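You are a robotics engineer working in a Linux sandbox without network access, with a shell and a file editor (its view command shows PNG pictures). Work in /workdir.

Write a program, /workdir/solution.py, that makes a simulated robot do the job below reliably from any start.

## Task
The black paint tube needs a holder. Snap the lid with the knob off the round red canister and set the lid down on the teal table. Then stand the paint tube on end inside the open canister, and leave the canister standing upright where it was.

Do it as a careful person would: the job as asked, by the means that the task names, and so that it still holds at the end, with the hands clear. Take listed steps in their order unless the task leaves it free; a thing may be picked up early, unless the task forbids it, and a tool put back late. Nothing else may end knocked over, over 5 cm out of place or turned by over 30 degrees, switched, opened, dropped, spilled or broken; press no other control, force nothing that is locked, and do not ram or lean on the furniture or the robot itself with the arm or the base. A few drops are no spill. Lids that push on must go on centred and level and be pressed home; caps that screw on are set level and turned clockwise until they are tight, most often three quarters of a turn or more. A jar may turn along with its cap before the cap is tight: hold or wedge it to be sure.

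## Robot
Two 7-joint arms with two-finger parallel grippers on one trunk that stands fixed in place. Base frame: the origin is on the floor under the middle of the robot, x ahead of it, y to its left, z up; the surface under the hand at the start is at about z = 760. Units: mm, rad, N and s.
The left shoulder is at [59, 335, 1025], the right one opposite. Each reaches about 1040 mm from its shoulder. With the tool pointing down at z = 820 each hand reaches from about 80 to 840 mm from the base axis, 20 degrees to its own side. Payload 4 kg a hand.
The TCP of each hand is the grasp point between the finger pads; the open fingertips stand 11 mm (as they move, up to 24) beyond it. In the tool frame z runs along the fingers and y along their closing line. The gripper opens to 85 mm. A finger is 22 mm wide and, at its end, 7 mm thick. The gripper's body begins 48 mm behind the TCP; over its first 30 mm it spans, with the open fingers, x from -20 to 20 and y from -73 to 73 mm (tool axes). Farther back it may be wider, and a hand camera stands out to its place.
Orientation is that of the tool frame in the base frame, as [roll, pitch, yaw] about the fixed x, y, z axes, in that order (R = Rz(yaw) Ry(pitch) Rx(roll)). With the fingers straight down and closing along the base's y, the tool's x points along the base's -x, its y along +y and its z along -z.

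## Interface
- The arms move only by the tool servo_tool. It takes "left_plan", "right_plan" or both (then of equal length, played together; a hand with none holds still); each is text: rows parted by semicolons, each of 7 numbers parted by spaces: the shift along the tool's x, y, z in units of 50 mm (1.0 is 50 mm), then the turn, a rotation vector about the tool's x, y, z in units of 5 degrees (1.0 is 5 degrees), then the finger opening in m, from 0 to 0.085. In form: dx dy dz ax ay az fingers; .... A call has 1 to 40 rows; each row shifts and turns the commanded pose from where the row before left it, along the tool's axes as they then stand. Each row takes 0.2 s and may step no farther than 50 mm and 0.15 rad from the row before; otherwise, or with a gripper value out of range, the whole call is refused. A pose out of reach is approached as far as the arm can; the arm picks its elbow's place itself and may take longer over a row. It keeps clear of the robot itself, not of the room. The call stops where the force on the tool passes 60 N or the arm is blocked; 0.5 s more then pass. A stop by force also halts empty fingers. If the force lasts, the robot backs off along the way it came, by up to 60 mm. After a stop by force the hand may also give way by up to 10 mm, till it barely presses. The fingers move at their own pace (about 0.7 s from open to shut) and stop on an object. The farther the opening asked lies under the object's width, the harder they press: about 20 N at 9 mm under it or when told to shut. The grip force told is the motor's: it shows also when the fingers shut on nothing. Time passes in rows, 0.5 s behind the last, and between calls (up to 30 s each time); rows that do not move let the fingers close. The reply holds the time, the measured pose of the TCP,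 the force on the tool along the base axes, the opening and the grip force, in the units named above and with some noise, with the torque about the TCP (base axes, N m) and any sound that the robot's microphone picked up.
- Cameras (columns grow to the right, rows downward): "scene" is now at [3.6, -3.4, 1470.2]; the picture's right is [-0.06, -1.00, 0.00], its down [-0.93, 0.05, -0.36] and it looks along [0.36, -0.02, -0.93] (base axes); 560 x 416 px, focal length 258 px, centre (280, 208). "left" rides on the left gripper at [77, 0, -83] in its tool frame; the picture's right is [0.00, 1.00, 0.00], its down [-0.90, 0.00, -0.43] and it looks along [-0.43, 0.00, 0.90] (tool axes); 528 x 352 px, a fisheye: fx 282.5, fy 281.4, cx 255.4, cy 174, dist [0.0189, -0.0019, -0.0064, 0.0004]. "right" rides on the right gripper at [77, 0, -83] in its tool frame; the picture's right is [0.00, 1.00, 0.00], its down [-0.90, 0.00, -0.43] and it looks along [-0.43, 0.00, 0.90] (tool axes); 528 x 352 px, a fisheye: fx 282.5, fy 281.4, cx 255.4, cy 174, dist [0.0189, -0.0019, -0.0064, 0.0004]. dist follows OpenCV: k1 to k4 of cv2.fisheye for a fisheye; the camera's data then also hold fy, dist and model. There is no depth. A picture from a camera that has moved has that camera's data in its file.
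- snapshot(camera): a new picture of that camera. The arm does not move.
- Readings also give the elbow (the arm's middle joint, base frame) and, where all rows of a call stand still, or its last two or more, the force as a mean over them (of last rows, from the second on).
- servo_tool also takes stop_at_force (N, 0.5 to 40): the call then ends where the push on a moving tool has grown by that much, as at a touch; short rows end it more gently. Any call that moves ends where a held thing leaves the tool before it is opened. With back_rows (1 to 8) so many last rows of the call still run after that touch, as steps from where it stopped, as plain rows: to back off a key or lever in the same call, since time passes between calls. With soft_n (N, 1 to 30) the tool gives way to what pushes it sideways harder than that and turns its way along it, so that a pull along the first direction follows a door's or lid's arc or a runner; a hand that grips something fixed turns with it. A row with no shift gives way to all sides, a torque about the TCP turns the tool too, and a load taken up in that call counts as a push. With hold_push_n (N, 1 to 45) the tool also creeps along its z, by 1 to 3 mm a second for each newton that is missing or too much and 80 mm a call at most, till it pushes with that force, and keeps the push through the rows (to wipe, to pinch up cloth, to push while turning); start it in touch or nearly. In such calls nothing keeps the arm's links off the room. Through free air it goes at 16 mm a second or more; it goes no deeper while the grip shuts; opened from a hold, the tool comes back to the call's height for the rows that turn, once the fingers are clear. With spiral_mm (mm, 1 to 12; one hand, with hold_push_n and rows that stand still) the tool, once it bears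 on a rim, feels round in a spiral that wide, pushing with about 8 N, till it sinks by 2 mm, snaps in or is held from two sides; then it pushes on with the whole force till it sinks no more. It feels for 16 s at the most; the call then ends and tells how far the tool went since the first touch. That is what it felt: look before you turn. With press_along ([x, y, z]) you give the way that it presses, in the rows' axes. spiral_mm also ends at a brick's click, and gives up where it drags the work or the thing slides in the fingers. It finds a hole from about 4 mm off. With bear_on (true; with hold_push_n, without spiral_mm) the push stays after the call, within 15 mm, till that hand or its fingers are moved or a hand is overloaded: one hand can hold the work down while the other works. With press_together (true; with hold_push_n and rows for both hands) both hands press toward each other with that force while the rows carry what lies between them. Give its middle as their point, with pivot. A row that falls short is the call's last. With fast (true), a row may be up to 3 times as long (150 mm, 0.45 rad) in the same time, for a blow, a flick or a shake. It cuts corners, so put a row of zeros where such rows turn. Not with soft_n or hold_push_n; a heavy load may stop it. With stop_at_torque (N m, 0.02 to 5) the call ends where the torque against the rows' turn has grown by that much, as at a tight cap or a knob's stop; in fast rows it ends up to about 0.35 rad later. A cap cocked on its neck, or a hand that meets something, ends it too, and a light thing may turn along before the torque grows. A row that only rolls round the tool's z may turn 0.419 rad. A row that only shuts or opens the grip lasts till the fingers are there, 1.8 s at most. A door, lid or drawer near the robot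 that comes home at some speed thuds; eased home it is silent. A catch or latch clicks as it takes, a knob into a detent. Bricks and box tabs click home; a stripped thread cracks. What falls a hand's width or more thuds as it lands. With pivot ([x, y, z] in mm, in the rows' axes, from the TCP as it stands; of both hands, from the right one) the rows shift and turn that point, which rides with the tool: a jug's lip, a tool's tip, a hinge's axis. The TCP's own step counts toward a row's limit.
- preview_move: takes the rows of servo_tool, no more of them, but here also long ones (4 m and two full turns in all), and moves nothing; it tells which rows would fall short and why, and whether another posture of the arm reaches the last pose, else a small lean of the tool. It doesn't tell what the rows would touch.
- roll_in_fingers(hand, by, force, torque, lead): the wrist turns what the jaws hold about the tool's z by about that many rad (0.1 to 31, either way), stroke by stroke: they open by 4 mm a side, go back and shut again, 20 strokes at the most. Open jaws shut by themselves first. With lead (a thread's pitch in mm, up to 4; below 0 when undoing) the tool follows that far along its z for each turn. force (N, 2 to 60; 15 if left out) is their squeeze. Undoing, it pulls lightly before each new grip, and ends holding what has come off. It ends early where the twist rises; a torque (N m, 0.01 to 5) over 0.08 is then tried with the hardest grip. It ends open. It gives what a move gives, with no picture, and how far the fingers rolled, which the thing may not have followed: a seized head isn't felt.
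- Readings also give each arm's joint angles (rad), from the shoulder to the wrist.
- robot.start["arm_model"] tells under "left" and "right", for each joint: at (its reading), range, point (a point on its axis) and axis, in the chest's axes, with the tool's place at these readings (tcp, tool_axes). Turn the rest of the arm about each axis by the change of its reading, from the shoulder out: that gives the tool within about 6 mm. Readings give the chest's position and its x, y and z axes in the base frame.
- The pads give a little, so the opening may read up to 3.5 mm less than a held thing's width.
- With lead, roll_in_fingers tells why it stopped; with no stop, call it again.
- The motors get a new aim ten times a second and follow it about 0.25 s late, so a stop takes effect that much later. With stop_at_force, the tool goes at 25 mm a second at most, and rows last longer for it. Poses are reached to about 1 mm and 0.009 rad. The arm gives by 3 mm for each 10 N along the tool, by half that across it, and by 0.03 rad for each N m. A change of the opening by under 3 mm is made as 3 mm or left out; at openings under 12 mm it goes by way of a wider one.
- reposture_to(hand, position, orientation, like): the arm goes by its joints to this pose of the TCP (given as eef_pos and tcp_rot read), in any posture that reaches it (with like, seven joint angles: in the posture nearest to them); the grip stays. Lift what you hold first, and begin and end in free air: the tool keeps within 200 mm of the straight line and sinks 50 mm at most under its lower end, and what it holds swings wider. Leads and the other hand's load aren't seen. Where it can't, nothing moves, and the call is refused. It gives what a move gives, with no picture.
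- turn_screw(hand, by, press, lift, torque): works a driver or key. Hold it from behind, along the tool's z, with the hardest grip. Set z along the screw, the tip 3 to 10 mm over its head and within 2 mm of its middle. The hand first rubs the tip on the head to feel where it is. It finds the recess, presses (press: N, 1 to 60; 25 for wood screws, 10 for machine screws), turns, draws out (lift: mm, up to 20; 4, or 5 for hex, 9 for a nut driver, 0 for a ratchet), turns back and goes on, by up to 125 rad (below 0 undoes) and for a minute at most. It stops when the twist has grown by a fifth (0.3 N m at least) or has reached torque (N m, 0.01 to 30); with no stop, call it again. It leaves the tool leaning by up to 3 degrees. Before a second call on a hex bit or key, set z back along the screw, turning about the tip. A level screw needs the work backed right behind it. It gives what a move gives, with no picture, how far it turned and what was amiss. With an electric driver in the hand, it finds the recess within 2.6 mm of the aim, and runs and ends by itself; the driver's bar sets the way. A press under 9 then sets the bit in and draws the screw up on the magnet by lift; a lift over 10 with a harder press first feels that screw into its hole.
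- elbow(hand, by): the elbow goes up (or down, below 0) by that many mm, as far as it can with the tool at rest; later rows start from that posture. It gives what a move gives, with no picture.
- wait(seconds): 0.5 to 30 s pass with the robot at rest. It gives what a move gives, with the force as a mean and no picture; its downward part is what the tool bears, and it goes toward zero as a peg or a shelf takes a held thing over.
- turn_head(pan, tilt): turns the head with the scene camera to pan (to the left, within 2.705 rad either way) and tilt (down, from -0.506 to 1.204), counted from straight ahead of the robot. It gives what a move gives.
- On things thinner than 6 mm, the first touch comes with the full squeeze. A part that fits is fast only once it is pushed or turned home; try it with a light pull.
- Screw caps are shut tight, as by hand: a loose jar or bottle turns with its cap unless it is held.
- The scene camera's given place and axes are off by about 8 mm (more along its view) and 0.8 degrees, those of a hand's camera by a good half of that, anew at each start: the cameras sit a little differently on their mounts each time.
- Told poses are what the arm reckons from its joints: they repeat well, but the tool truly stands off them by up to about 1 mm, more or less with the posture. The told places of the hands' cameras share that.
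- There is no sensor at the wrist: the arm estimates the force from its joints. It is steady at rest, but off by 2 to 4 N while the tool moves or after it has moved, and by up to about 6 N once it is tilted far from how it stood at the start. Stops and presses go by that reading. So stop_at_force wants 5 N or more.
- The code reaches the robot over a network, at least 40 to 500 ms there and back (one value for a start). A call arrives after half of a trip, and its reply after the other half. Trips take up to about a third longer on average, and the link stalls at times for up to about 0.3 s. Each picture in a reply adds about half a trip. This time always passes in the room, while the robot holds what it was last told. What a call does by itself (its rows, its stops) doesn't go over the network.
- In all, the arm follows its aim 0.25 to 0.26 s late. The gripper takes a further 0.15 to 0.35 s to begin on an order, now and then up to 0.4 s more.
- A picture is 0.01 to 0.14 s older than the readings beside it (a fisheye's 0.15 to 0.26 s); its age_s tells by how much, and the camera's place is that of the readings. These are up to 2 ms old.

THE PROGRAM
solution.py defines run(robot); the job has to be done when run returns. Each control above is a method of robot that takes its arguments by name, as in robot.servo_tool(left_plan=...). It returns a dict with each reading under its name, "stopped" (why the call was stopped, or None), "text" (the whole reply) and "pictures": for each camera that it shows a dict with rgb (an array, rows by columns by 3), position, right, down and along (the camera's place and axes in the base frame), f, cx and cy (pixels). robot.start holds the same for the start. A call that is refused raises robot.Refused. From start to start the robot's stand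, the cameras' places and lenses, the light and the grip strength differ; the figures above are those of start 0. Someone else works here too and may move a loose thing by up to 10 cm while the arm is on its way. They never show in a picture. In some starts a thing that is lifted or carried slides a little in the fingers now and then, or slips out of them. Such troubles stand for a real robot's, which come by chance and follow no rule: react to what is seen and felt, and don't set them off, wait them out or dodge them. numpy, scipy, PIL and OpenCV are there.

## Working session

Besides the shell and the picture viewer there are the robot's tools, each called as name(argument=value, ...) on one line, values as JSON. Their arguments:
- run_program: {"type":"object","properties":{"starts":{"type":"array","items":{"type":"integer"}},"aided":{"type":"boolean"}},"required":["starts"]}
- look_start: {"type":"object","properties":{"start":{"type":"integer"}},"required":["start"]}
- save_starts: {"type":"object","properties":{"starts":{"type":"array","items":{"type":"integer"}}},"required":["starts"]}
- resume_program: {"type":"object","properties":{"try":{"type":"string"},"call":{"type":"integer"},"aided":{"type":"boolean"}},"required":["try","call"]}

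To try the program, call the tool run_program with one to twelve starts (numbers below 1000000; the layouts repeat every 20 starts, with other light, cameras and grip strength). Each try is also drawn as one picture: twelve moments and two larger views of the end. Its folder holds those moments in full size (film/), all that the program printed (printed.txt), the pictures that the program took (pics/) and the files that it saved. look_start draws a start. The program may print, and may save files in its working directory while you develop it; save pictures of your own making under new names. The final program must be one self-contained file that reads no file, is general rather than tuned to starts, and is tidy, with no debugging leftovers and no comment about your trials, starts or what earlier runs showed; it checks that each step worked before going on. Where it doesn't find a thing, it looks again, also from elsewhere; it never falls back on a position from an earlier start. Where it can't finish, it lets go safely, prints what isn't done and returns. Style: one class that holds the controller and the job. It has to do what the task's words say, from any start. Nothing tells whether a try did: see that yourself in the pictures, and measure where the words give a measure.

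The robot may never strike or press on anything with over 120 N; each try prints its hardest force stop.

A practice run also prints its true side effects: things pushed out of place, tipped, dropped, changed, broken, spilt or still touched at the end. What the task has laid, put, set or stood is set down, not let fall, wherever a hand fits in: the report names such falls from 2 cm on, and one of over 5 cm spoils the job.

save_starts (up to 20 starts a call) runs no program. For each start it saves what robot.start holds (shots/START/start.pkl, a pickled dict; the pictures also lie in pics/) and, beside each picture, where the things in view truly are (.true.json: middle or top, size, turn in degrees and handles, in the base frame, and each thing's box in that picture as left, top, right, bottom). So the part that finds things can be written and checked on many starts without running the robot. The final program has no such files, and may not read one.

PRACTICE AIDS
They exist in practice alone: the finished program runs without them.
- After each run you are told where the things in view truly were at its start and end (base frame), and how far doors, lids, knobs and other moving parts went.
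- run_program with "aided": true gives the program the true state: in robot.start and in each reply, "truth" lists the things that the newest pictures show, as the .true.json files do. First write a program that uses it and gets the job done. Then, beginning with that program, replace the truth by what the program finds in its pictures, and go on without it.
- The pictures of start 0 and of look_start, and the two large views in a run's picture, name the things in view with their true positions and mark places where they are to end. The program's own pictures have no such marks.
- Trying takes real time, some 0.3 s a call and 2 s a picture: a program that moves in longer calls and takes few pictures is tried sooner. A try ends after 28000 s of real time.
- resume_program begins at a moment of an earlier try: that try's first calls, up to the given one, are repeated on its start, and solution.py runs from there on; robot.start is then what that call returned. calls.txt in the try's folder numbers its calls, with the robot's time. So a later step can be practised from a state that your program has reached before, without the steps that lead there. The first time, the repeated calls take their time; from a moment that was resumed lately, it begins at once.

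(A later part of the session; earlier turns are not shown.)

run_program(starts=[28,29,30,31,32,33,34,35], aided=true)

```text
start 28: the program crashed; ended at 66 s after 35 calls; force stops 0; side effects: paint tube is still touched; picture: runs/024_start28/film.png
truly, at the start (base frame, mm): canister middle [370.0, 60.0, 800.0], turned 90.0 degrees; paint tube middle [329.0, -190.0, 775.0], turned 160.0 degrees; box lid middle [570.0, 300.0, 857.0], turned 102.0 degrees; gift box middle [570.0, 300.0, 808.0], turned 102.0 degrees; lid middle [370.0, 60.0, 848.0], turned 90.0 degrees; stapler arm middle [370.0, 281.0, 801.0], turned to -0.0 degrees (shut 0.0, open 9.0); stapler middle [370.0, 280.0, 776.0], turned 110.0 degrees; craft kit in cellophane middle [535.0, -131.0, 765.0], turned 66.0 degrees; craft kit in cellophane middle [554.0, -258.0, 768.0], turned 68.0 degrees; disc sander plug middle [432.0, 550.0, 845.0], turned 90.0 degrees; disc sander cord middle [593.0, 522.0, 768.0]; paper gift bag middle [461.0, -564.0, 874.0]; craft kit in cellophane middle [691.0, -177.0, 771.0], turned 66.0 degrees; paper gift bag middle [558.0, -557.0, 874.0]
truly, at the end (base frame, mm): canister middle [370.0, 58.0, 800.0], turned 90.0 degrees; paint tube middle [330.0, -189.0, 998.0], turned 160.0 degrees; oval tin top [370.0, 58.0, 764.0], turned 90.0 degrees; craft kit in cellophane middle [535.0, -131.0, 765.0], turned 66.0 degrees; paper gift bag middle [461.0, -564.0, 874.0]; craft kit in cellophane middle [554.0, -258.0, 768.0], turned 68.0 degrees; paper gift bag middle [558.0, -557.0, 874.0]; paper gift bag middle [484.0, -698.0, 874.0]; paper gift bag middle [637.0, -559.0, 874.0]; lid middle [544.0, 107.0, 782.0], turned 91.0 degrees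; paper gift bag middle [558.0, -690.0, 874.0]
truly, parts that move: stapler arm turns from 0 (shut) to 9 (open) degrees: -0 at the start, -0 to -0 on the way, -0 at the end
laid [ 342. -119.] 39
Traceback (most recent call last):
  File "solution.py", line 818, in run
    def run(robot): X(robot).run()
                    ~~~~~~~~~~~~^^
  File "solution.py", line 815, in run
    G=s.tube_grip(new); s.travel(s.shifted(G,40*s.UP)); s.move(s.shifted(G,-10*s.UP),step=4,touch=6); s.release(); s.let_go()
                        ~~~~~~~~^^^^^^^^^^^^^^^^^^^^^^
  File "solution.py", line 329, in travel
    self.reposture(self.at_height(goal, self.TURNING_HEIGHT))
    ~~~~~~~~~~~~~~^^^^^^^^^^^^^^^^^^^^^^^^^^^^^^^^^^^^^^^^^^^
  File "solution.py", line 772, in reposture
    try: return super().reposture(*a,**k)
                ~~~~~~~~~~~~~~~~~^^^^^^^^
  File "solution.py", line 344, in reposture
    self.state = self.robot.reposture_to(hand="left", position=goal[:3, 3].tolist(),
                 ~~~~~~~~~~~~~~~~~~~~~~~^^^^^^^^^^^^^^^^^^^^^^^^^^^^^^^^^^^^^^^^^^^^
Refused: it found no way there; nothing moved

start 29: the program crashed; ended at 65 s after 35 calls; force stops 0; side effects: paint tube is still touched; picture: runs/024_start29/film.png
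truly, at the start (base frame, mm): canister middle [420.0, 110.0, 800.0], turned 90.0 degrees; paint tube middle [379.0, -140.0, 775.0], turned 160.0 degrees; oval tin top [420.0, 110.0, 764.0], turned 90.0 degrees; box lid middle [620.0, 350.0, 857.0], turned 102.0 degrees; stapler arm middle [420.0, 331.0, 801.0], turned to -0.0 degrees (shut 0.0, open 9.0); craft kit in cellophane middle [604.0, -208.0, 768.0], turned 68.0 degrees; craft kit in cellophane middle [585.0, -81.0, 765.0], turned 66.0 degrees; gift box middle [620.0, 350.0, 808.0], turned 102.0 degrees; stapler middle [420.0, 330.0, 776.0], turned 110.0 degrees; lid middle [420.0, 110.0, 848.0], turned 90.0 degrees; disc sander plug middle [482.0, 600.0, 845.0], turned 90.0 degrees; paper gift bag middle [511.0, -514.0, 874.0]; paper gift bag middle [608.0, -507.0, 874.0]; craft kit in cellophane middle [727.0, -270.0, 773.0], turned 75.0 degrees; craft kit in cellophane middle [741.0, -127.0, 771.0], turned 66.0 degrees; paper gift bag middle [687.0, -509.0, 874.0]
truly, at the end (base frame, mm): canister middle [420.0, 111.0, 800.0], turned 90.0 degrees; paint tube middle [379.0, -140.0, 999.0], turned 160.0 degrees; oval tin top [420.0, 111.0, 764.0], turned 90.0 degrees; craft kit in cellophane middle [585.0, -81.0, 765.0], turned 66.0 degrees; paper gift bag middle [511.0, -514.0, 874.0]; craft kit in cellophane middle [604.0, -208.0, 768.0], turned 68.0 degrees; paper gift bag middle [608.0, -507.0, 874.0]; paper gift bag middle [534.0, -648.0, 874.0]; lid middle [592.0, 164.0, 782.0], turned 90.0 degrees; paper gift bag middle [608.0, -640.0, 874.0]
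truly, parts that move: stapler arm turns from 0 (shut) to 9 (open) degrees: -0 at the start, -0 to -0 on the way, -0 at the end
laid [ 390. -106.] 119
Traceback (most recent call last):
  File "solution.py", line 818, in run
    def run(robot): X(robot).run()
                    ~~~~~~~~~~~~^^
  File "solution.py", line 815, in run
    G=s.tube_grip(new); s.travel(s.shifted(G,40*s.UP)); s.move(s.shifted(G,-10*s.UP),step=4,touch=6); s.release(); s.let_go()
                        ~~~~~~~~^^^^^^^^^^^^^^^^^^^^^^
  File "solution.py", line 329, in travel
    self.reposture(self.at_height(goal, self.TURNING_HEIGHT))
    ~~~~~~~~~~~~~~^^^^^^^^^^^^^^^^^^^^^^^^^^^^^^^^^^^^^^^^^^^
  File "solution.py", line 772, in reposture
    try: return super().reposture(*a,**k)
                ~~~~~~~~~~~~~~~~~^^^^^^^^
  File "solution.py", line 344, in reposture
    self.state = self.robot.reposture_to(hand="left", position=goal[:3, 3].tolist(),
                 ~~~~~~~~~~~~~~~~~~~~~~~^^^^^^^^^^^^^^^^^^^^^^^^^^^^^^^^^^^^^^^^^^^^
Refused: it found no way there; nothing moved

start 30: the program ran to its end; ended at 123 s after 78 calls; force stops 0; side effects: none; picture: runs/024_start30/film.png
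truly, at the start (base frame, mm): canister middle [370.0, 110.0, 800.0], turned 90.0 degrees; paint tube middle [329.0, -140.0, 775.0], turned 160.0 degrees; box lid middle [570.0, 350.0, 857.0], turned 102.0 degrees; stapler arm middle [369.0, 331.0, 801.0], turned to -0.0 degrees (shut 0.0, open 9.0); lid middle [370.0, 110.0, 848.0], turned 90.0 degrees; gift box middle [570.0, 350.0, 808.0], turned 102.0 degrees; stapler middle [370.0, 330.0, 776.0], turned 110.0 degrees; craft kit in cellophane middle [535.0, -81.0, 765.0], turned 66.0 degrees; craft kit in cellophane middle [554.0, -208.0, 768.0], turned 68.0 degrees; disc sander plug middle [432.0, 600.0, 845.0], turned 90.0 degrees; disc sander cord middle [593.0, 572.0, 768.0]
truly, at the end (base frame, mm): canister middle [370.0, 110.0, 800.0], turned 91.0 degrees; paint tube middle [368.0, 112.0, 833.0], turned -124.0 degrees; oval tin top [370.0, 110.0, 764.0], turned 91.0 degrees; stapler arm middle [369.0, 331.0, 801.0], turned to -0.0 degrees (shut 0.0, open 9.0); lid middle [544.0, 164.0, 782.0], turned 91.0 degrees; stapler middle [370.0, 330.0, 776.0], turned 110.0 degrees; box lid middle [570.0, 350.0, 857.0], turned 102.0 degrees; gift box middle [570.0, 350.0, 808.0], turned 102.0 degrees; paper gift bag middle [462.0, -514.0, 874.0]; paper gift bag middle [558.0, -506.0, 874.0]; paper gift bag middle [484.0, -647.0, 874.0]; craft kit in cellophane middle [535.0, -81.0, 765.0], turned 66.0 degrees; paper gift bag middle [558.0, -639.0, 874.0]; paper gift bag middle [637.0, -508.0, 874.0]; disc sander plug middle [432.0, 600.0, 845.0], turned 90.0 degrees
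truly, parts that move: stapler arm turns from 0 (shut) to 9 (open) degrees: -0 at the start, -0 to -0 on the way, -0 at the end
laid [334. -41.] -77
True

start 31: the program crashed; ended at 55 s after 35 calls; force stops 0; side effects: paint tube is still touched; picture: runs/024_start31/film.png
truly, at the start (base frame, mm): canister middle [320.0, 110.0, 800.0], turned 90.0 degrees; paint tube middle [279.0, -140.0, 775.0], turned 160.0 degrees; oval tin top [320.0, 110.0, 764.0], turned 90.0 degrees; box lid middle [520.0, 350.0, 857.0], turned 102.0 degrees; craft kit in cellophane middle [485.0, -81.0, 765.0], turned 66.0 degrees; craft kit in cellophane middle [504.0, -208.0, 768.0], turned 68.0 degrees; craft kit in cellophane middle [641.0, -127.0, 771.0], turned 66.0 degrees; gift box middle [520.0, 350.0, 808.0], turned 102.0 degrees; stapler arm middle [320.0, 331.0, 801.0], turned to -0.0 degrees (shut 0.0, open 9.0); craft kit in cellophane middle [627.0, -270.0, 773.0], turned 75.0 degrees; lid middle [320.0, 110.0, 848.0], turned 90.0 degrees; stapler middle [320.0, 330.0, 776.0], turned 110.0 degrees; disc sander plug middle [382.0, 600.0, 845.0], turned 90.0 degrees; paper gift bag middle [508.0, -507.0, 874.0]; paper gift bag middle [587.0, -509.0, 874.0]; paper gift bag middle [657.0, -502.0, 874.0]
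truly, at the end (base frame, mm): canister middle [320.0, 109.0, 800.0], turned 90.0 degrees; paint tube middle [280.0, -140.0, 996.0], turned 160.0 degrees; oval tin top [320.0, 109.0, 764.0], turned 90.0 degrees; paper gift bag middle [411.0, -514.0, 874.0]; craft kit in cellophane middle [485.0, -81.0, 765.0], turned 66.0 degrees; paper gift bag middle [508.0, -507.0, 874.0]; craft kit in cellophane middle [504.0, -208.0, 768.0], turned 68.0 degrees; paper gift bag middle [434.0, -648.0, 874.0]; paper gift bag middle [587.0, -509.0, 874.0]; paper gift bag middle [508.0, -640.0, 874.0]; paper gift bag middle [583.0, -643.0, 874.0]; paper gift bag middle [657.0, -502.0, 874.0]; lid middle [492.0, 164.0, 782.0], turned 90.0 degrees
truly, parts that move: stapler arm turns from 0 (shut) to 9 (open) degrees: -0 at the start, -0 to -0 on the way, -0 at the end
laid [288. -58.] 81
Traceback (most recent call last):
  File "solution.py", line 818, in run
    def run(robot): X(robot).run()
                    ~~~~~~~~~~~~^^
  File "solution.py", line 815, in run
    G=s.tube_grip(new); s.travel(s.shifted(G,40*s.UP)); s.move(s.shifted(G,-10*s.UP),step=4,touch=6); s.release(); s.let_go()
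                        ~~~~~~~~^^^^^^^^^^^^^^^^^^^^^^
  File "solution.py", line 329, in travel
    self.reposture(self.at_height(goal, self.TURNING_HEIGHT))
    ~~~~~~~~~~~~~~^^^^^^^^^^^^^^^^^^^^^^^^^^^^^^^^^^^^^^^^^^^
  File "solution.py", line 772, in reposture
    try: return super().reposture(*a,**k)
                ~~~~~~~~~~~~~~~~~^^^^^^^^
  File "solution.py", line 344, in reposture
    self.state = self.robot.reposture_to(hand="left", position=goal[:3, 3].tolist(),
                 ~~~~~~~~~~~~~~~~~~~~~~~^^^^^^^^^^^^^^^^^^^^^^^^^^^^^^^^^^^^^^^^^^^^
Refused: it found no way there; nothing moved

start 32: the program crashed; ended at 57 s after 37 calls; force stops 0; side effects: paint tube is still touched; picture: runs/024_start32/film.png
truly, at the start (base frame, mm): canister middle [420.0, 110.0, 800.0], turned 90.0 degrees; paint tube middle [379.0, -140.0, 775.0], turned 160.0 degrees; craft kit in cellophane middle [585.0, -81.0, 765.0], turned 66.0 degrees; lid middle [420.0, 110.0, 848.0], turned 90.0 degrees; craft kit in cellophane middle [604.0, -208.0, 768.0], turned 68.0 degrees; stapler arm middle [419.0, 331.0, 801.0], turned to -0.0 degrees (shut 0.0, open 9.0); box lid middle [620.0, 350.0, 857.0], turned 102.0 degrees; stapler middle [420.0, 330.0, 776.0], turned 110.0 degrees; craft kit in cellophane middle [741.0, -127.0, 771.0], turned 66.0 degrees; craft kit in cellophane middle [727.0, -270.0, 773.0], turned 75.0 degrees; gift box middle [620.0, 350.0, 808.0], turned 102.0 degrees; paper gift bag middle [608.0, -506.0, 874.0]; paper gift bag middle [512.0, -514.0, 874.0]
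truly, at the end (base frame, mm): canister middle [420.0, 110.0, 800.0], turned 90.0 degrees; paint tube middle [380.0, -139.0, 998.0], turned 160.0 degrees; oval tin top [420.0, 110.0, 764.0], turned 90.0 degrees; craft kit in cellophane middle [585.0, -81.0, 765.0], turned 66.0 degrees; paper gift bag middle [512.0, -514.0, 874.0]; craft kit in cellophane middle [604.0, -208.0, 768.0], turned 68.0 degrees; paper gift bag middle [608.0, -506.0, 874.0]; paper gift bag middle [534.0, -647.0, 874.0]; paper gift bag middle [608.0, -639.0, 874.0]; lid middle [600.0, 160.0, 782.0], turned 90.0 degrees
truly, parts that move: stapler arm turns from 0 (shut) to 9 (open) degrees: -0 at the start, -0 to -0 on the way, -0 at the end
laid [411. -79.] 134
Traceback (most recent call last):
  File "solution.py", line 818, in run
    def run(robot): X(robot).run()
                    ~~~~~~~~~~~~^^
  File "solution.py", line 815, in run
    G=s.tube_grip(new); s.travel(s.shifted(G,40*s.UP)); s.move(s.shifted(G,-10*s.UP),step=4,touch=6); s.release(); s.let_go()
                        ~~~~~~~~^^^^^^^^^^^^^^^^^^^^^^
  File "solution.py", line 329, in travel
    self.reposture(self.at_height(goal, self.TURNING_HEIGHT))
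    ~~~~~~~~~~~~~~^^^^^^^^^^^^^^^^^^^^^^^^^^^^^^^^^^^^^^^^^^^
  File "solution.py", line 772, in reposture
    try: return super().reposture(*a,**k)
                ~~~~~~~~~~~~~~~~~^^^^^^^^
  File "solution.py", line 344, in reposture
    self.state = self.robot.reposture_to(hand="left", position=goal[:3, 3].tolist(),
                 ~~~~~~~~~~~~~~~~~~~~~~~^^^^^^^^^^^^^^^^^^^^^^^^^^^^^^^^^^^^^^^^^^^^
Refused: it found no way there; nothing moved

start 33: the program crashed; ended at 53 s after 35 calls; force stops 0; side effects: paint tube is still touched; picture: runs/024_start33/film.png
truly, at the start (base frame, mm): canister middle [370.0, 110.0, 800.0], turned 90.0 degrees; paint tube middle [329.0, -140.0, 775.0], turned 160.0 degrees; box lid middle [570.0, 350.0, 857.0], turned 102.0 degrees; gift box middle [570.0, 350.0, 808.0], turned 102.0 degrees; stapler arm middle [369.0, 331.0, 801.0], turned to -0.0 degrees (shut 0.0, open 9.0); stapler middle [370.0, 330.0, 776.0], turned 110.0 degrees; lid middle [370.0, 110.0, 848.0], turned 90.0 degrees; disc sander plug middle [432.0, 600.0, 845.0], turned 90.0 degrees; craft kit in cellophane middle [535.0, -81.0, 765.0], turned 66.0 degrees; disc sander cord middle [593.0, 572.0, 768.0]; craft kit in cellophane middle [554.0, -208.0, 768.0], turned 68.0 degrees; paper gift bag middle [462.0, -514.0, 874.0]; paper gift bag middle [558.0, -506.0, 874.0]; craft kit in cellophane middle [691.0, -127.0, 771.0], turned 66.0 degrees
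truly, at the end (base frame, mm): canister middle [370.0, 109.0, 800.0], turned 90.0 degrees; paint tube middle [329.0, -140.0, 998.0], turned 160.0 degrees; oval tin top [370.0, 109.0, 764.0], turned 90.0 degrees; paper gift bag middle [462.0, -514.0, 874.0]; craft kit in cellophane middle [535.0, -81.0, 765.0], turned 66.0 degrees; craft kit in cellophane middle [554.0, -208.0, 768.0], turned 68.0 degrees; paper gift bag middle [558.0, -506.0, 874.0]; paper gift bag middle [484.0, -647.0, 874.0]; paper gift bag middle [558.0, -639.0, 874.0]; paper gift bag middle [637.0, -508.0, 874.0]; lid middle [544.0, 159.0, 782.0], turned 89.0 degrees
truly, parts that move: stapler arm turns from 0 (shut) to 9 (open) degrees: -0 at the start, -0 to -0 on the way, -0 at the end
laid [361. -57.] 35
Traceback (most recent call last):
  File "solution.py", line 818, in run
    def run(robot): X(robot).run()
                    ~~~~~~~~~~~~^^
  File "solution.py", line 815, in run
    G=s.tube_grip(new); s.travel(s.shifted(G,40*s.UP)); s.move(s.shifted(G,-10*s.UP),step=4,touch=6); s.release(); s.let_go()
                        ~~~~~~~~^^^^^^^^^^^^^^^^^^^^^^
  File "solution.py", line 329, in travel
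    self.reposture(self.at_height(goal, self.TURNING_HEIGHT))
    ~~~~~~~~~~~~~~^^^^^^^^^^^^^^^^^^^^^^^^^^^^^^^^^^^^^^^^^^^
  File "solution.py", line 772, in reposture
    try: return super().reposture(*a,**k)
                ~~~~~~~~~~~~~~~~~^^^^^^^^
  File "solution.py", line 344, in reposture
    self.state = self.robot.reposture_to(hand="left", position=goal[:3, 3].tolist(),
                 ~~~~~~~~~~~~~~~~~~~~~~~^^^^^^^^^^^^^^^^^^^^^^^^^^^^^^^^^^^^^^^^^^^^
Refused: it found no way there; nothing moved

start 34: the program crashed; ended at 23 s after 12 calls; force stops 0; side effects: none; picture: runs/024_start34/film.png
truly, at the start (base frame, mm): canister middle [320.0, 110.0, 800.0], turned 90.0 degrees; paint tube middle [279.0, -140.0, 775.0], turned 160.0 degrees; box lid middle [520.0, 350.0, 857.0], turned 102.0 degrees; craft kit in cellophane middle [485.0, -81.0, 765.0], turned 66.0 degrees; gift box middle [520.0, 350.0, 808.0], turned 102.0 degrees; craft kit in cellophane middle [504.0, -208.0, 768.0], turned 68.0 degrees; lid middle [320.0, 110.0, 848.0], turned 90.0 degrees; stapler arm middle [320.0, 331.0, 801.0], turned to -0.0 degrees (shut 0.0, open 9.0); stapler middle [320.0, 330.0, 776.0], turned 110.0 degrees; craft kit in cellophane middle [641.0, -127.0, 771.0], turned 66.0 degrees; craft kit in cellophane middle [627.0, -270.0, 773.0], turned 75.0 degrees; paper gift bag middle [508.0, -507.0, 874.0]; paper gift bag middle [411.0, -514.0, 874.0]; disc sander plug middle [382.0, 600.0, 845.0], turned 90.0 degrees; paper gift bag middle [587.0, -509.0, 874.0]
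truly, at the end (base frame, mm): canister middle [320.0, 110.0, 800.0], turned 90.0 degrees; paint tube middle [279.0, -140.0, 775.0], turned 160.0 degrees; oval tin top [320.0, 110.0, 764.0], turned 90.0 degrees; stapler arm middle [320.0, 331.0, 801.0], turned to -0.0 degrees (shut 0.0, open 9.0); box lid middle [520.0, 350.0, 857.0], turned 102.0 degrees; stapler middle [320.0, 330.0, 776.0], turned 110.0 degrees; lid middle [320.0, 110.0, 848.0], turned 90.0 degrees; paper gift bag middle [411.0, -514.0, 874.0]; gift box middle [520.0, 350.0, 808.0], turned 102.0 degrees; paper gift bag middle [508.0, -507.0, 874.0]; disc sander plug middle [382.0, 600.0, 845.0], turned 90.0 degrees; paper gift bag middle [434.0, -648.0, 874.0]; paper gift bag middle [587.0, -509.0, 874.0]; paper gift bag middle [508.0, -640.0, 874.0]; paper gift bag middle [583.0, -643.0, 874.0]; paper gift bag middle [657.0, -502.0, 874.0]
truly, parts that move: stapler arm turns from 0 (shut) to 9 (open) degrees: -0 at the start, -0 to -0 on the way, -0 at the end
Traceback (most recent call last):
  File "solution.py", line 818, in run
    def run(robot): X(robot).run()
                    ~~~~~~~~~~~~^^
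  File "solution.py", line 806, in run
    s.get_ready(); s.persist(s.remove_lid)
    ~~~~~~~~~~~^^
  File "solution.py", line 106, in get_ready
    self.camera_shift += self.search("outline of the fingers", self.see_fingertips)
                         ~~~~~~~~~~~^^^^^^^^^^^^^^^^^^^^^^^^^^^^^^^^^^^^^^^^^^^^^^^
  File "solution.py", line 237, in search
    raise RuntimeError(f"the {name} was not found")
RuntimeError: the outline of the fingers was not found

start 35: the program crashed; ended at 188 s after 122 calls; force stops 0; side effects: gift box tipped; gift box lid was pushed out of place; gift box was pushed out of place; paint tube is still touched; picture: runs/024_start35/film.png
truly, at the start (base frame, mm): canister middle [370.0, 110.0, 800.0], turned 90.0 degrees; paint tube middle [329.0, -140.0, 775.0], turned 160.0 degrees; box lid middle [570.0, 350.0, 857.0], turned 102.0 degrees; lid middle [370.0, 110.0, 848.0], turned 90.0 degrees; stapler arm middle [369.0, 331.0, 801.0], turned to -0.0 degrees (shut 0.0, open 9.0); gift box middle [570.0, 350.0, 808.0], turned 102.0 degrees; stapler middle [370.0, 330.0, 776.0], turned 110.0 degrees; craft kit in cellophane middle [535.0, -81.0, 765.0], turned 66.0 degrees; craft kit in cellophane middle [554.0, -208.0, 768.0], turned 68.0 degrees; disc sander plug middle [432.0, 600.0, 845.0], turned 90.0 degrees; paper gift bag middle [462.0, -514.0, 874.0]; paper gift bag middle [558.0, -506.0, 874.0]; craft kit in cellophane middle [691.0, -127.0, 771.0], turned 66.0 degrees; disc sander cord middle [593.0, 572.0, 768.0]; craft kit in cellophane middle [677.0, -270.0, 773.0], turned 75.0 degrees
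truly, at the end (base frame, mm): canister middle [370.0, 110.0, 800.0], turned 90.0 degrees; paint tube middle [329.0, -140.0, 999.0], turned 160.0 degrees; oval tin top [370.0, 110.0, 764.0], turned 90.0 degrees; paper gift bag middle [462.0, -514.0, 874.0]; craft kit in cellophane middle [535.0, -81.0, 765.0], turned 66.0 degrees; craft kit in cellophane middle [554.0, -208.0, 768.0], turned 68.0 degrees; paper gift bag middle [558.0, -506.0, 874.0]; paper gift bag middle [484.0, -647.0, 874.0]; lid middle [525.0, 140.0, 782.0], turned -156.0 degrees; paper gift bag middle [558.0, -639.0, 874.0]; paper gift bag middle [637.0, -508.0, 874.0]
truly, parts that move: stapler arm turns from 0 (shut) to 9 (open) degrees: -0 at the start, -0 to -0 on the way, -0 at the end
Setback: what the hand held has slipped out
Setback: what the hand held has slipped out
Setback: what the hand held has slipped out
Setback: the fingers met something on their way down
laid [ 373. -120.] 95
Traceback (most recent call last):
  File "solution.py", line 818, in run
    def run(robot): X(robot).run()
                    ~~~~~~~~~~~~^^
  File "solution.py", line 815, in run
    G=s.tube_grip(new); s.travel(s.shifted(G,40*s.UP)); s.move(s.shifted(G,-10*s.UP),step=4,touch=6); s.release(); s.let_go()
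                        ~~~~~~~~^^^^^^^^^^^^^^^^^^^^^^
  File "solution.py", line 329, in travel
    self.reposture(self.at_height(goal, self.TURNING_HEIGHT))
    ~~~~~~~~~~~~~~^^^^^^^^^^^^^^^^^^^^^^^^^^^^^^^^^^^^^^^^^^^
  File "solution.py", line 772, in reposture
    try: return super().reposture(*a,**k)
                ~~~~~~~~~~~~~~~~~^^^^^^^^
  File "solution.py", line 344, in reposture
    self.state = self.robot.reposture_to(hand="left", position=goal[:3, 3].tolist(),
                 ~~~~~~~~~~~~~~~~~~~~~~~^^^^^^^^^^^^^^^^^^^^^^^^^^^^^^^^^^^^^^^^^^^^
Refused: it found no way there; nothing moved
```

```bash
cd /workdir; wc dev/job.py; cat dev/job.py | sed -n 1,420p
```

```text
  749  4192 37855 dev/job.py
"""Take the lid off the red canister, set it on the table and stand the paint tube in the canister.

The left arm does the work and sees through its hand camera. A thing is found by fitting the
outline of its model to the picture. Poses are 4 x 4 matrices in the base frame, lengths are in mm.
A step that goes wrong raises RuntimeError; the hand then lets go safely and the step starts anew.
"""
import cv2
import numpy as np
from scipy.optimize import least_squares
from scipy.spatial.transform import Rotation


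class Job:
    TABLE = 760.0
    UP = np.array([0.0, 0.0, 1.0])
    ATTEMPTS = 6

    # Models, as rings of (place on the axis, offset along x, radius along x, radius along y).
    CANISTER = [(0, 0, 43, 43), (80, 0, 43, 43)]
    LID = [(0, 0, 45.5, 45.5), (11, 0, 45.5, 45.5), (14, 0, 43.5, 43.5), (26, 0, 8, 8)]
    TUBE = [(-69.3, -14.5, 1, 18), (-10, -6, 9.5, 17.3), (42, 0, 14.8, 15.2), (68, 1, 13, 13)]
    FLOOR = 4.0          # over the canister's foot: its floor,
    SEAT = 66.0          # the edge of the lid when it is on,
    RIM = 80.0           # and its rim
    SKIRT = 6.5          # over the lid's edge: the middle of its skirt,
    KNOB = 39.0          # its knob,
    KNOB_GRIP = 49.0     # and the TCP when the fingertips reach the lid's dome
    CAP = np.array([0.0, 0.0, 69.5])       # points of the tube: z runs to the cap, x is its top
    BLOB = np.array([10.5, 0.0, 42.0])     # the dried green paint behind the cap
    WAIST = np.array([1.0, 0.0, -27.5])    # where the fingers hold it, clear of the canister's rim
    TUBE_GRIP_DIP = np.radians(65)         # between the fingers and the tube
    HAND_SIDE = np.array([0.26, 0.97, 0.0])    # where the hand is, seen from the standing tube

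    OPEN = 85.0
    FAR_LOOK = 320.0     # the TCP's height over the table when it looks for a thing
    TURNING_HEIGHT = 250.0
    LOOKOUTS = [(350, 100), (350, -120), (520, 0), (520, 220), (330, 320)]
    LOOKOUT_RANGE = (300, -160), (560, 350)
    POSTURE = [-0.25, 0.4, -1.05, 1.5, 0.35, 1.45, 2.3]
    RIGHT_HAND_PARKED = (370.0, -460.0, 1200.0)
    MAP_PITCH = 4.0

    def __init__(self, robot):
        self.robot = robot
        self.state = robot.start
        self.opening = {"left": self.OPEN, "right": self.OPEN}
        self.canister_model = self.solid(self.CANISTER)
        self.lid_model = self.solid(self.LID)
        self.skirt_model = self.solid(self.LID[:-1]) - self.SKIRT * self.UP
        self.closed_model = np.vstack([self.canister_model, self.lid_model + self.SEAT * self.UP])
        self.tube_model = self.solid(self.TUBE)
        self.map = np.dstack(np.meshgrid(np.arange(100, 850, self.MAP_PITCH),
                                         np.arange(-520, 600, self.MAP_PITCH), indexing="ij"))
        self.camera_shift = np.zeros(3)
        self.views = []          # the last two pictures
        self.canister = None     # the middle of the canister's foot
        self.handled = set()     # the things that have been in the hand
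        self.picked_at = None    # the hand's pose when it took what it now holds
        self.hold = None         # the held thing's pose in the tool frame
        self.held_width = 0.0

    # ------------------------------------------------------------------ the job

    def run(self):
        """The tube's step looks for itself whether the canister is open, so it is tried even if
        a lid that has fallen could not be set down anew."""
        steps = {"setting the lid on the table": self.remove_lid,
                 "standing the paint tube in the canister": self.stand_tube}
        ready = self.persist(self.get_ready)
        undone = [name for name, step in steps.items() if not (ready and self.persist(step))]
        if undone:
            print(f"Not done: {'; '.join(undone)}.")
        else:
            print("Done: the lid lies on the table and the paint tube stands in the canister.")

    def persist(self, step):
        for _ in range(self.ATTEMPTS):
            try:
                step()
                return True
            except (RuntimeError, self.robot.Refused) as trouble:
                print(f"Setback: {trouble}")
                self.let_go()
        return False

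    def let_go(self):
        """Put what the hand holds back where it was taken, and lift the hand clear."""
        try:
            if self.hold is not None:
                self.rise(210)
                self.travel(self.shifted(self.picked_at, 40 * self.UP))
        except (RuntimeError, self.robot.Refused) as trouble:
            print(f"Setback while putting back: {trouble}")
        try:
            if self.hold is not None:
                self.move(self.at_height(self.hand(), 20), step=6, touch=6)
                self.release()
            self.rise(210)
        except (RuntimeError, self.robot.Refused) as trouble:
            print(f"Setback while letting go: {trouble}")

    def get_ready(self):
        right = self.hand("right")
        for place in ([*right[:2, 3], self.RIGHT_HAND_PARKED[2]], self.RIGHT_HAND_PARKED):
            self.play(self.rows(self.pose(place, right[:3, :3]), side="right"), side="right")
        self.camera_shift += self.search("outline of the fingers", self.see_fingertips)

    def remove_lid(self):
        lid = self.search("lid", self.see_lid, self.canister)
        if self.canister is None or self.is_seated(lid):
            self.canister = self.under(lid)
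        spot = self.search("free spot", lambda view: self.see_free_spot(view, lid), self.canister)
        self.take_lid(self.home_in("lid", lid, self.see_lid, self.lid_grip))
        lid = self.set_lid_down(spot)
        lid = self.home_in("lid", lid, self.see_lid, self.lid_grip)
        if self.height(lid) > (5 if self.is_knob_up(lid) else 50):
            raise RuntimeError("the lid is not seen lying on the table")

    def take_lid(self, lid):
        if self.is_seated(lid):
            self.canister = self.under(lid)
        if self.is_knob_up(lid):
            self.reach(self.lid_grip(lid), 50)
            self.confirm("lid", lid, self.see_knob, 6)
            self.grasp("lid", lid, 18.5, 25)
        else:
            self.reach(self.lid_grip(lid), 36)
            self.grasp("lid", lid, 0.6, 12)

    def set_lid_down(self, spot):
        """Lift the lid over the canister's rim, carry it clear, and lower it until it touches."""
        def holding(place, height):
            return self.pose([*place, self.TABLE + height], self.picked_at[:3, :3])

        lid, start = self.hand() @ self.hold, self.hand()[:2, 3]
        hang = self.KNOB_GRIP + (0 if self.is_knob_up(lid) else 20)
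        end = spot + (start - lid[:2, 3]) / 2
        aside = start + (end - start) * 105 / max(np.linalg.norm(end - start), 105)
        clear = max(self.RIM + hang + 19, self.height(self.hand()) + 30)
        self.move(holding(start, clear), step=8)
        self.move(holding(aside, clear), step=25)
        touched = (self.move(holding(end, hang + 25), step=10, touch=8)
                   or self.move(holding(end, self.KNOB_GRIP - 12), step=3, touch=6))
        if not touched or self.height(self.hand()) > hang + 22:
            raise RuntimeError("the lid did not come down on the table")
        lid = self.hand() @ self.hold
        self.release()
        return lid

    def stand_tube(self):
        if "paint tube" in self.handled and self.tube_is_in_canister():
            return
        self.canister = self.search("open canister", self.see_canister, self.canister)
        tube = self.search("paint tube", self.see_lying_tube)
        tube = self.home_in("paint tube", tube, self.see_lying_tube, self.tube_grip)
        self.reach(self.tube_grip(tube), 60)
        self.confirm("paint tube", tube, self.see_lying_tube, 7)
        self.grasp("paint tube", tube, 28, 42)
        self.move(self.shifted(self.hand(), 30 * self.UP), step=10)
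        self.put_tube_in()
        self.move(self.hand() @ self.pose([0, 0, -80]))
        if not self.tube_is_in_canister():
            raise RuntimeError("the paint tube is not seen standing in the canister")

    def put_tube_in(self):
        """Lower the held tube, plumb and cap first, until it stands on the canister's floor."""
        def holding(height, beyond=0):
            tube = self.plumb(self.canister - beyond * self.HAND_SIDE, height)
            return tube @ np.linalg.inv(self.hold)

        for _ in range(self.ATTEMPTS):
            self.travel(holding(self.RIM + 30, beyond=70))
            self.measure_hold()
            self.move(holding(self.RIM + 25), step=25)
            if not self.canister_is_below(self.measure_hold()):
                self.canister = self.search("open canister", self.see_canister, self.canister)
                continue
            self.move(holding(self.RIM + 25))
            if self.move(holding(self.FLOOR + 15), step=5, touch=8):
                continue
            if not self.canister_is_below(self.measure_hold()):
                continue
            self.move(holding(self.FLOOR + 10))
            if self.move(holding(self.FLOOR - 12), step=2, touch=5):
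                self.measure_hold()
                if self.turn_between(self.hand(), holding(self.FLOOR)) < 0.06:
                    self.release()
                    return
        raise RuntimeError("the paint tube could not be brought down in the canister")

    def tube_is_in_canister(self):
        tube = self.plumb(self.canister, self.FLOOR)
        self.travel(self.at_height(self.tube_grip(tube) @ self.pose([0, 0, -80]), 200))
        return self.see_standing_tube(self.look(), tube) is not None

    # ------------------------------------------------------------------ poses of things and grips

    def is_knob_up(self, lid):
        return lid[2, 2] > 0

    def is_seated(self, lid):
        return self.is_knob_up(lid) and abs(self.height(lid) - self.SEAT) < 8

    def lid_grip(self, lid):
        """The hand's pose for holding the lid: by its knob or, if that is underneath, by its
        skirt, at a high place with room beside the canister."""
        if self.is_knob_up(lid):
            return self.pose(self.apply(lid, self.KNOB_GRIP * self.UP),
                             self.axes(-lid[:3, 2], [-1, 0, 0]))
        edge = self.apply(lid, self.solid([(4, 0, 44.5, 44.5)]))
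        room = np.minimum(np.linalg.norm((edge - self.canister)[:, :2], axis=1), 85)
        place = edge[np.argmax(edge[:, 2] + 2 * room)]
        along = np.cross(place - lid[:3, 3], self.UP)
        return self.pose(place + 15 * self.UP, self.axes(-self.UP, along * np.copysign(1, -along[0])))

    def tube_grip(self, tube):
        """The hand's pose for holding the tube: slanted, so that the hand is clear of the table
        when the tube lies and clear of the canister when it stands."""
        sin, cos = np.sin(self.TUBE_GRIP_DIP), np.cos(self.TUBE_GRIP_DIP)
        axes = self.axes([-sin, 0, cos], [-cos, 0, -sin])
        return tube @ self.pose(self.WAIST - 12.5 * axes[:, 2], axes)

    def plumb(self, place, height):
        """The tube's pose when it is balanced on end, with its cap that high over the place."""
        axes = self.axes(0.015 * self.HAND_SIDE - self.UP, self.HAND_SIDE)
        return self.pose([place[0], place[1], self.TABLE + height] - axes @ self.CAP, axes)

    # ------------------------------------------------------------------ getting hold of things

    def search(self, name, see, near=None):
        """Look down from over the place where the thing was last, then from elsewhere."""
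        for place in ([] if near is None else [near]) + self.LOOKOUTS:
            self.reposture(self.over(np.clip(place[:2], *self.LOOKOUT_RANGE), self.FAR_LOOK))
            found = see(self.look())
            if found is not None:
                return found
        raise RuntimeError(f"the {name} was not found")

    def home_in(self, name, thing, see, grip):
        """Hover over the thing until a close look agrees with the one before; return its pose."""
        for _ in range(self.ATTEMPTS):
            self.travel(self.shifted(grip(thing), 80 * self.UP))
            seen = see(self.look(), thing)
            if seen is None:
                seen = self.search(name, see, thing[:3, 3])
            elif self.apart(seen, thing) < 15:
                return seen
            thing = seen
        raise RuntimeError(f"the {name} could not be made out from close by")

    def reach(self, grip, opening):
        self.opening["left"] = opening
        self.move(self.shifted(grip, 45 * self.UP))
        if self.move(grip, step=5, touch=8):
            raise RuntimeError("the fingers met something on their way down")

    def confirm(self, name, thing, see, leeway):
        seen = see(self.look(), thing)
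        if seen is None or self.apart(seen, thing) > leeway:
            raise RuntimeError(f"the {name} is not between the fingers")

    def grasp(self, name, thing, narrowest, widest):
        self.set_fingers(0.0)
        self.held_width = self.state["left_finger_gap"]
        if not narrowest < self.held_width < widest:
            self.release()
            raise RuntimeError(f"the fingers did not close on the {name}")
        self.handled.add(name)
        self.picked_at, self.hold = self.hand(), np.linalg.inv(self.hand()) @ thing

    def release(self):
        self.hold = None
        self.set_fingers(min(self.held_width + 24, self.OPEN))

    def check_load(self, stopped):
        if self.hold is None:
            return
        if stopped:
            self.state = self.robot.wait(seconds=0.5)
        if self.state["left_finger_gap"] < self.held_width / 3:
            self.hold = None
            raise RuntimeError("what the hand held has slipped out")

    # ------------------------------------------------------------------ moving

    def hand(self, side="left"):
        turn = Rotation.from_euler("xyz", self.state[f"{side}_tcp_rot"])
        return self.pose(self.state[f"{side}_eef_pos"], turn.as_matrix())

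    def rows(self, goal, step=40.0, side="left"):
        start = self.hand(side)
        shift = goal[:3, 3] - start[:3, 3]
        turn = Rotation.from_matrix(start[:3, :3].T @ goal[:3, :3]).as_rotvec()
        count = 1 + int(max(np.linalg.norm(shift) / step, np.linalg.norm(turn) / 0.1))
        rows = []
        for i in range(count):
            axes = start[:3, :3] @ Rotation.from_rotvec(turn * i / count).as_matrix()
            row = [*(shift @ axes / count / 50), *(np.degrees(turn) / count / 5),
                   self.opening[side] / 1000]
            rows.append(" ".join(f"{value:.5f}" for value in row))
        return rows

    def play(self, rows, side="left", **options):
        """Run the rows; tell why they were stopped, if they were."""
        for first in range(0, len(rows), 40):
            plan = {f"{side}_plan": "; ".join(rows[first:first + 40])}
            self.state = self.robot.servo_tool(**plan, **options)
            if self.state["stopped"]:
                return self.state["stopped"]
        return None

    def move(self, goal, step=40.0, touch=None):
        """Go straight to the goal. With touch (N), stop at a contact and tell if there was one."""
        stopped = self.play(self.rows(goal, step), **({"stop_at_force": touch} if touch else {}))
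        self.check_load(stopped)
        if stopped and not touch:
            raise RuntimeError(f"the arm was stopped: {stopped}")
        if not stopped and np.linalg.norm(self.hand()[:3, 3] - goal[:3, 3]) > 12:
            raise RuntimeError("the arm fell short of a pose")
        return bool(stopped)

    def rise(self, height):
        if self.height(self.hand()) < height - 5:
            self.move(self.at_height(self.hand(), height))

    def travel(self, goal):
        """Go to the goal over the things on the table, opening an empty hand once it is clear."""
        if self.turn_between(self.hand(), goal) > 0.7:
            self.reposture(self.at_height(goal, self.TURNING_HEIGHT))
        height = max(190, self.height(goal))
        self.rise(height)
        if self.hold is None:
            self.opening["left"] = self.OPEN
        self.move(self.at_height(goal, height))
        if self.height(goal) < height:
            self.move(goal)

    def reposture(self, goal):
        """Go by the joints, high over the table, ending in the arm's usual elbow-up posture."""
        self.rise(self.TURNING_HEIGHT)
        if self.hold is None and self.opening["left"] < self.OPEN:
            self.set_fingers(self.OPEN)
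        angles = Rotation.from_matrix(goal[:3, :3]).as_euler("xyz")
        self.state = self.robot.reposture_to(hand="left", position=goal[:3, 3].tolist(),
                                             orientation=angles.tolist(), like=self.POSTURE)
        self.check_load(self.state["stopped"])
        if self.state["stopped"]:
            raise RuntimeError(f"the arm was stopped: {self.state['stopped']}")

    def set_fingers(self, opening):
        self.opening["left"] = opening
        self.play([f"0 0 0 0 0 0 {opening / 1000:.5f}"] * 3)

    # ------------------------------------------------------------------ finding things

    def look(self):
        """A picture from the left hand, with the camera's place corrected and the hand masked."""
        view = dict(self.robot.snapshot(camera="left")["pictures"]["left"])
        view["hand"] = self.hand()
        view["position"] = view["position"] + view["hand"][:3, :3] @ self.camera_shift
        view["axes"] = np.column_stack([view["right"], view["down"], view["along"]])
        red, green, blue = cv2.split(cv2.GaussianBlur(view["rgb"].astype(np.float32), (0, 0), 0.7))
        view["red"] = np.clip((red - green) / (red + green + 30), -0.15, 0.2)
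        view["yellow"] = (green - blue) / (green + blue + 30)
        view["dark"] = -np.log(np.maximum(red, green) + 30)
        view["whole"] = view["clear"] = np.pad(np.ones_like(red[2:-2, 2:-2]), 2)
        gripper = self.gripper(self.state["left_finger_gap"])
        view = self.masked(view, [self.apply(view["hand"], part) for part in gripper])
        self.views = self.views[-1:] + [view]
        return view

    def see_fingertips(self, view):
        """How far the camera sits from where it is reckoned, by the outline of the open fingers."""
        half = self.OPEN / 2
        pads = [self.box((-9.6, 9.6), (s * half, s * (half + 7.6)), (-26, 11)) for s in (-1, 1)]
        links = [np.vstack([self.box((-8, 16), (s * 46, s * 60), (2,)),
                            self.box((-8, 20), (s * 46, s * 80), (-30,))]) for s in (-1, 1)]
        links.append(self.box((-25, 15), (-60, 60), (-20, -35)))
        view = dict(view, clear=view["whole"])
        for shift in sorted(self.box((0, -8, 8), (0, -5, 5), (0, -9, 9)), key=np.linalg.norm):
            for reach in (16, 12, 6, 3, 3):
                tips = self.masked(view, [self.apply(view["hand"], link - shift) for link in links])
                shift, trust = self.fit([tips], "dark", shift, (reach,),
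                                        lambda x: self.apply(view["hand"], pads - x), in_view=0.2)
            if trust > 0.88 and np.linalg.norm(shift) < 25:
                return shift
        return None

    def gripper(self, gap):
        """Convex parts that cover the fingers and their links, in the tool frame."""
        half, tip = gap / 2, 11 + 12.5 * np.sqrt(max(0.0, 1 - (gap / self.OPEN) ** 2))
        parts = []
        for s in (-1, 1):
            pad = self.box((-12, 12), (s * (half - 1.5), s * (half + 9)), (tip + 2, tip - 38))
            parts.append(np.vstack([pad, self.box((-12, 14), (s * (half + 16),), (tip - 10,)),
                                    self.box((-12, 20), (s * (half + 25),), (-35,))]))
            parts.append(self.box((-12, 20), (s * (half + 5), s * 80), (tip - 32, -48)))
        return parts

    def see_lid(self, view, last=None):
        """The lid's pose: the middle of its edge, with z toward the knob."""
        lid = self.see_level_lid(view)
        return self.see_fallen_lid(view, last) if lid is None and "lid" in self.handled else lid

    def see_level_lid(self, view):
        best, best_trust = None, 0.65
        for model, edge in ((self.closed_model, self.SEAT), (self.lid_model, 0.0)):
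            for x, y, _ in self.candidates(view, "red", edge + 10, 0, 43):
                place, _ = self.fit([view], "red", (x, y), (12, 6),
                                    lambda x: [model + [*x, self.TABLE]])
                foot, trust = self.fit([view], "red", (*place, self.TABLE), (6, 3, 3),
                                       lambda x: [model + x], lambda x: [0.1 * (x[2] - self.TABLE)])
                distance = view["position"][2] - self.TABLE - edge
                if abs(foot[2] - self.TABLE) < (distance / 80) ** 2:
                    foot = np.append(place, self.TABLE)
                if trust > best_trust and self.TABLE <= foot[2] < self.TABLE + 25:
                    lid = self.see_knob(view, self.pose(foot + edge * self.UP))
                    if lid is not None:
                        best, best_trust = lid, trust
        return best
```

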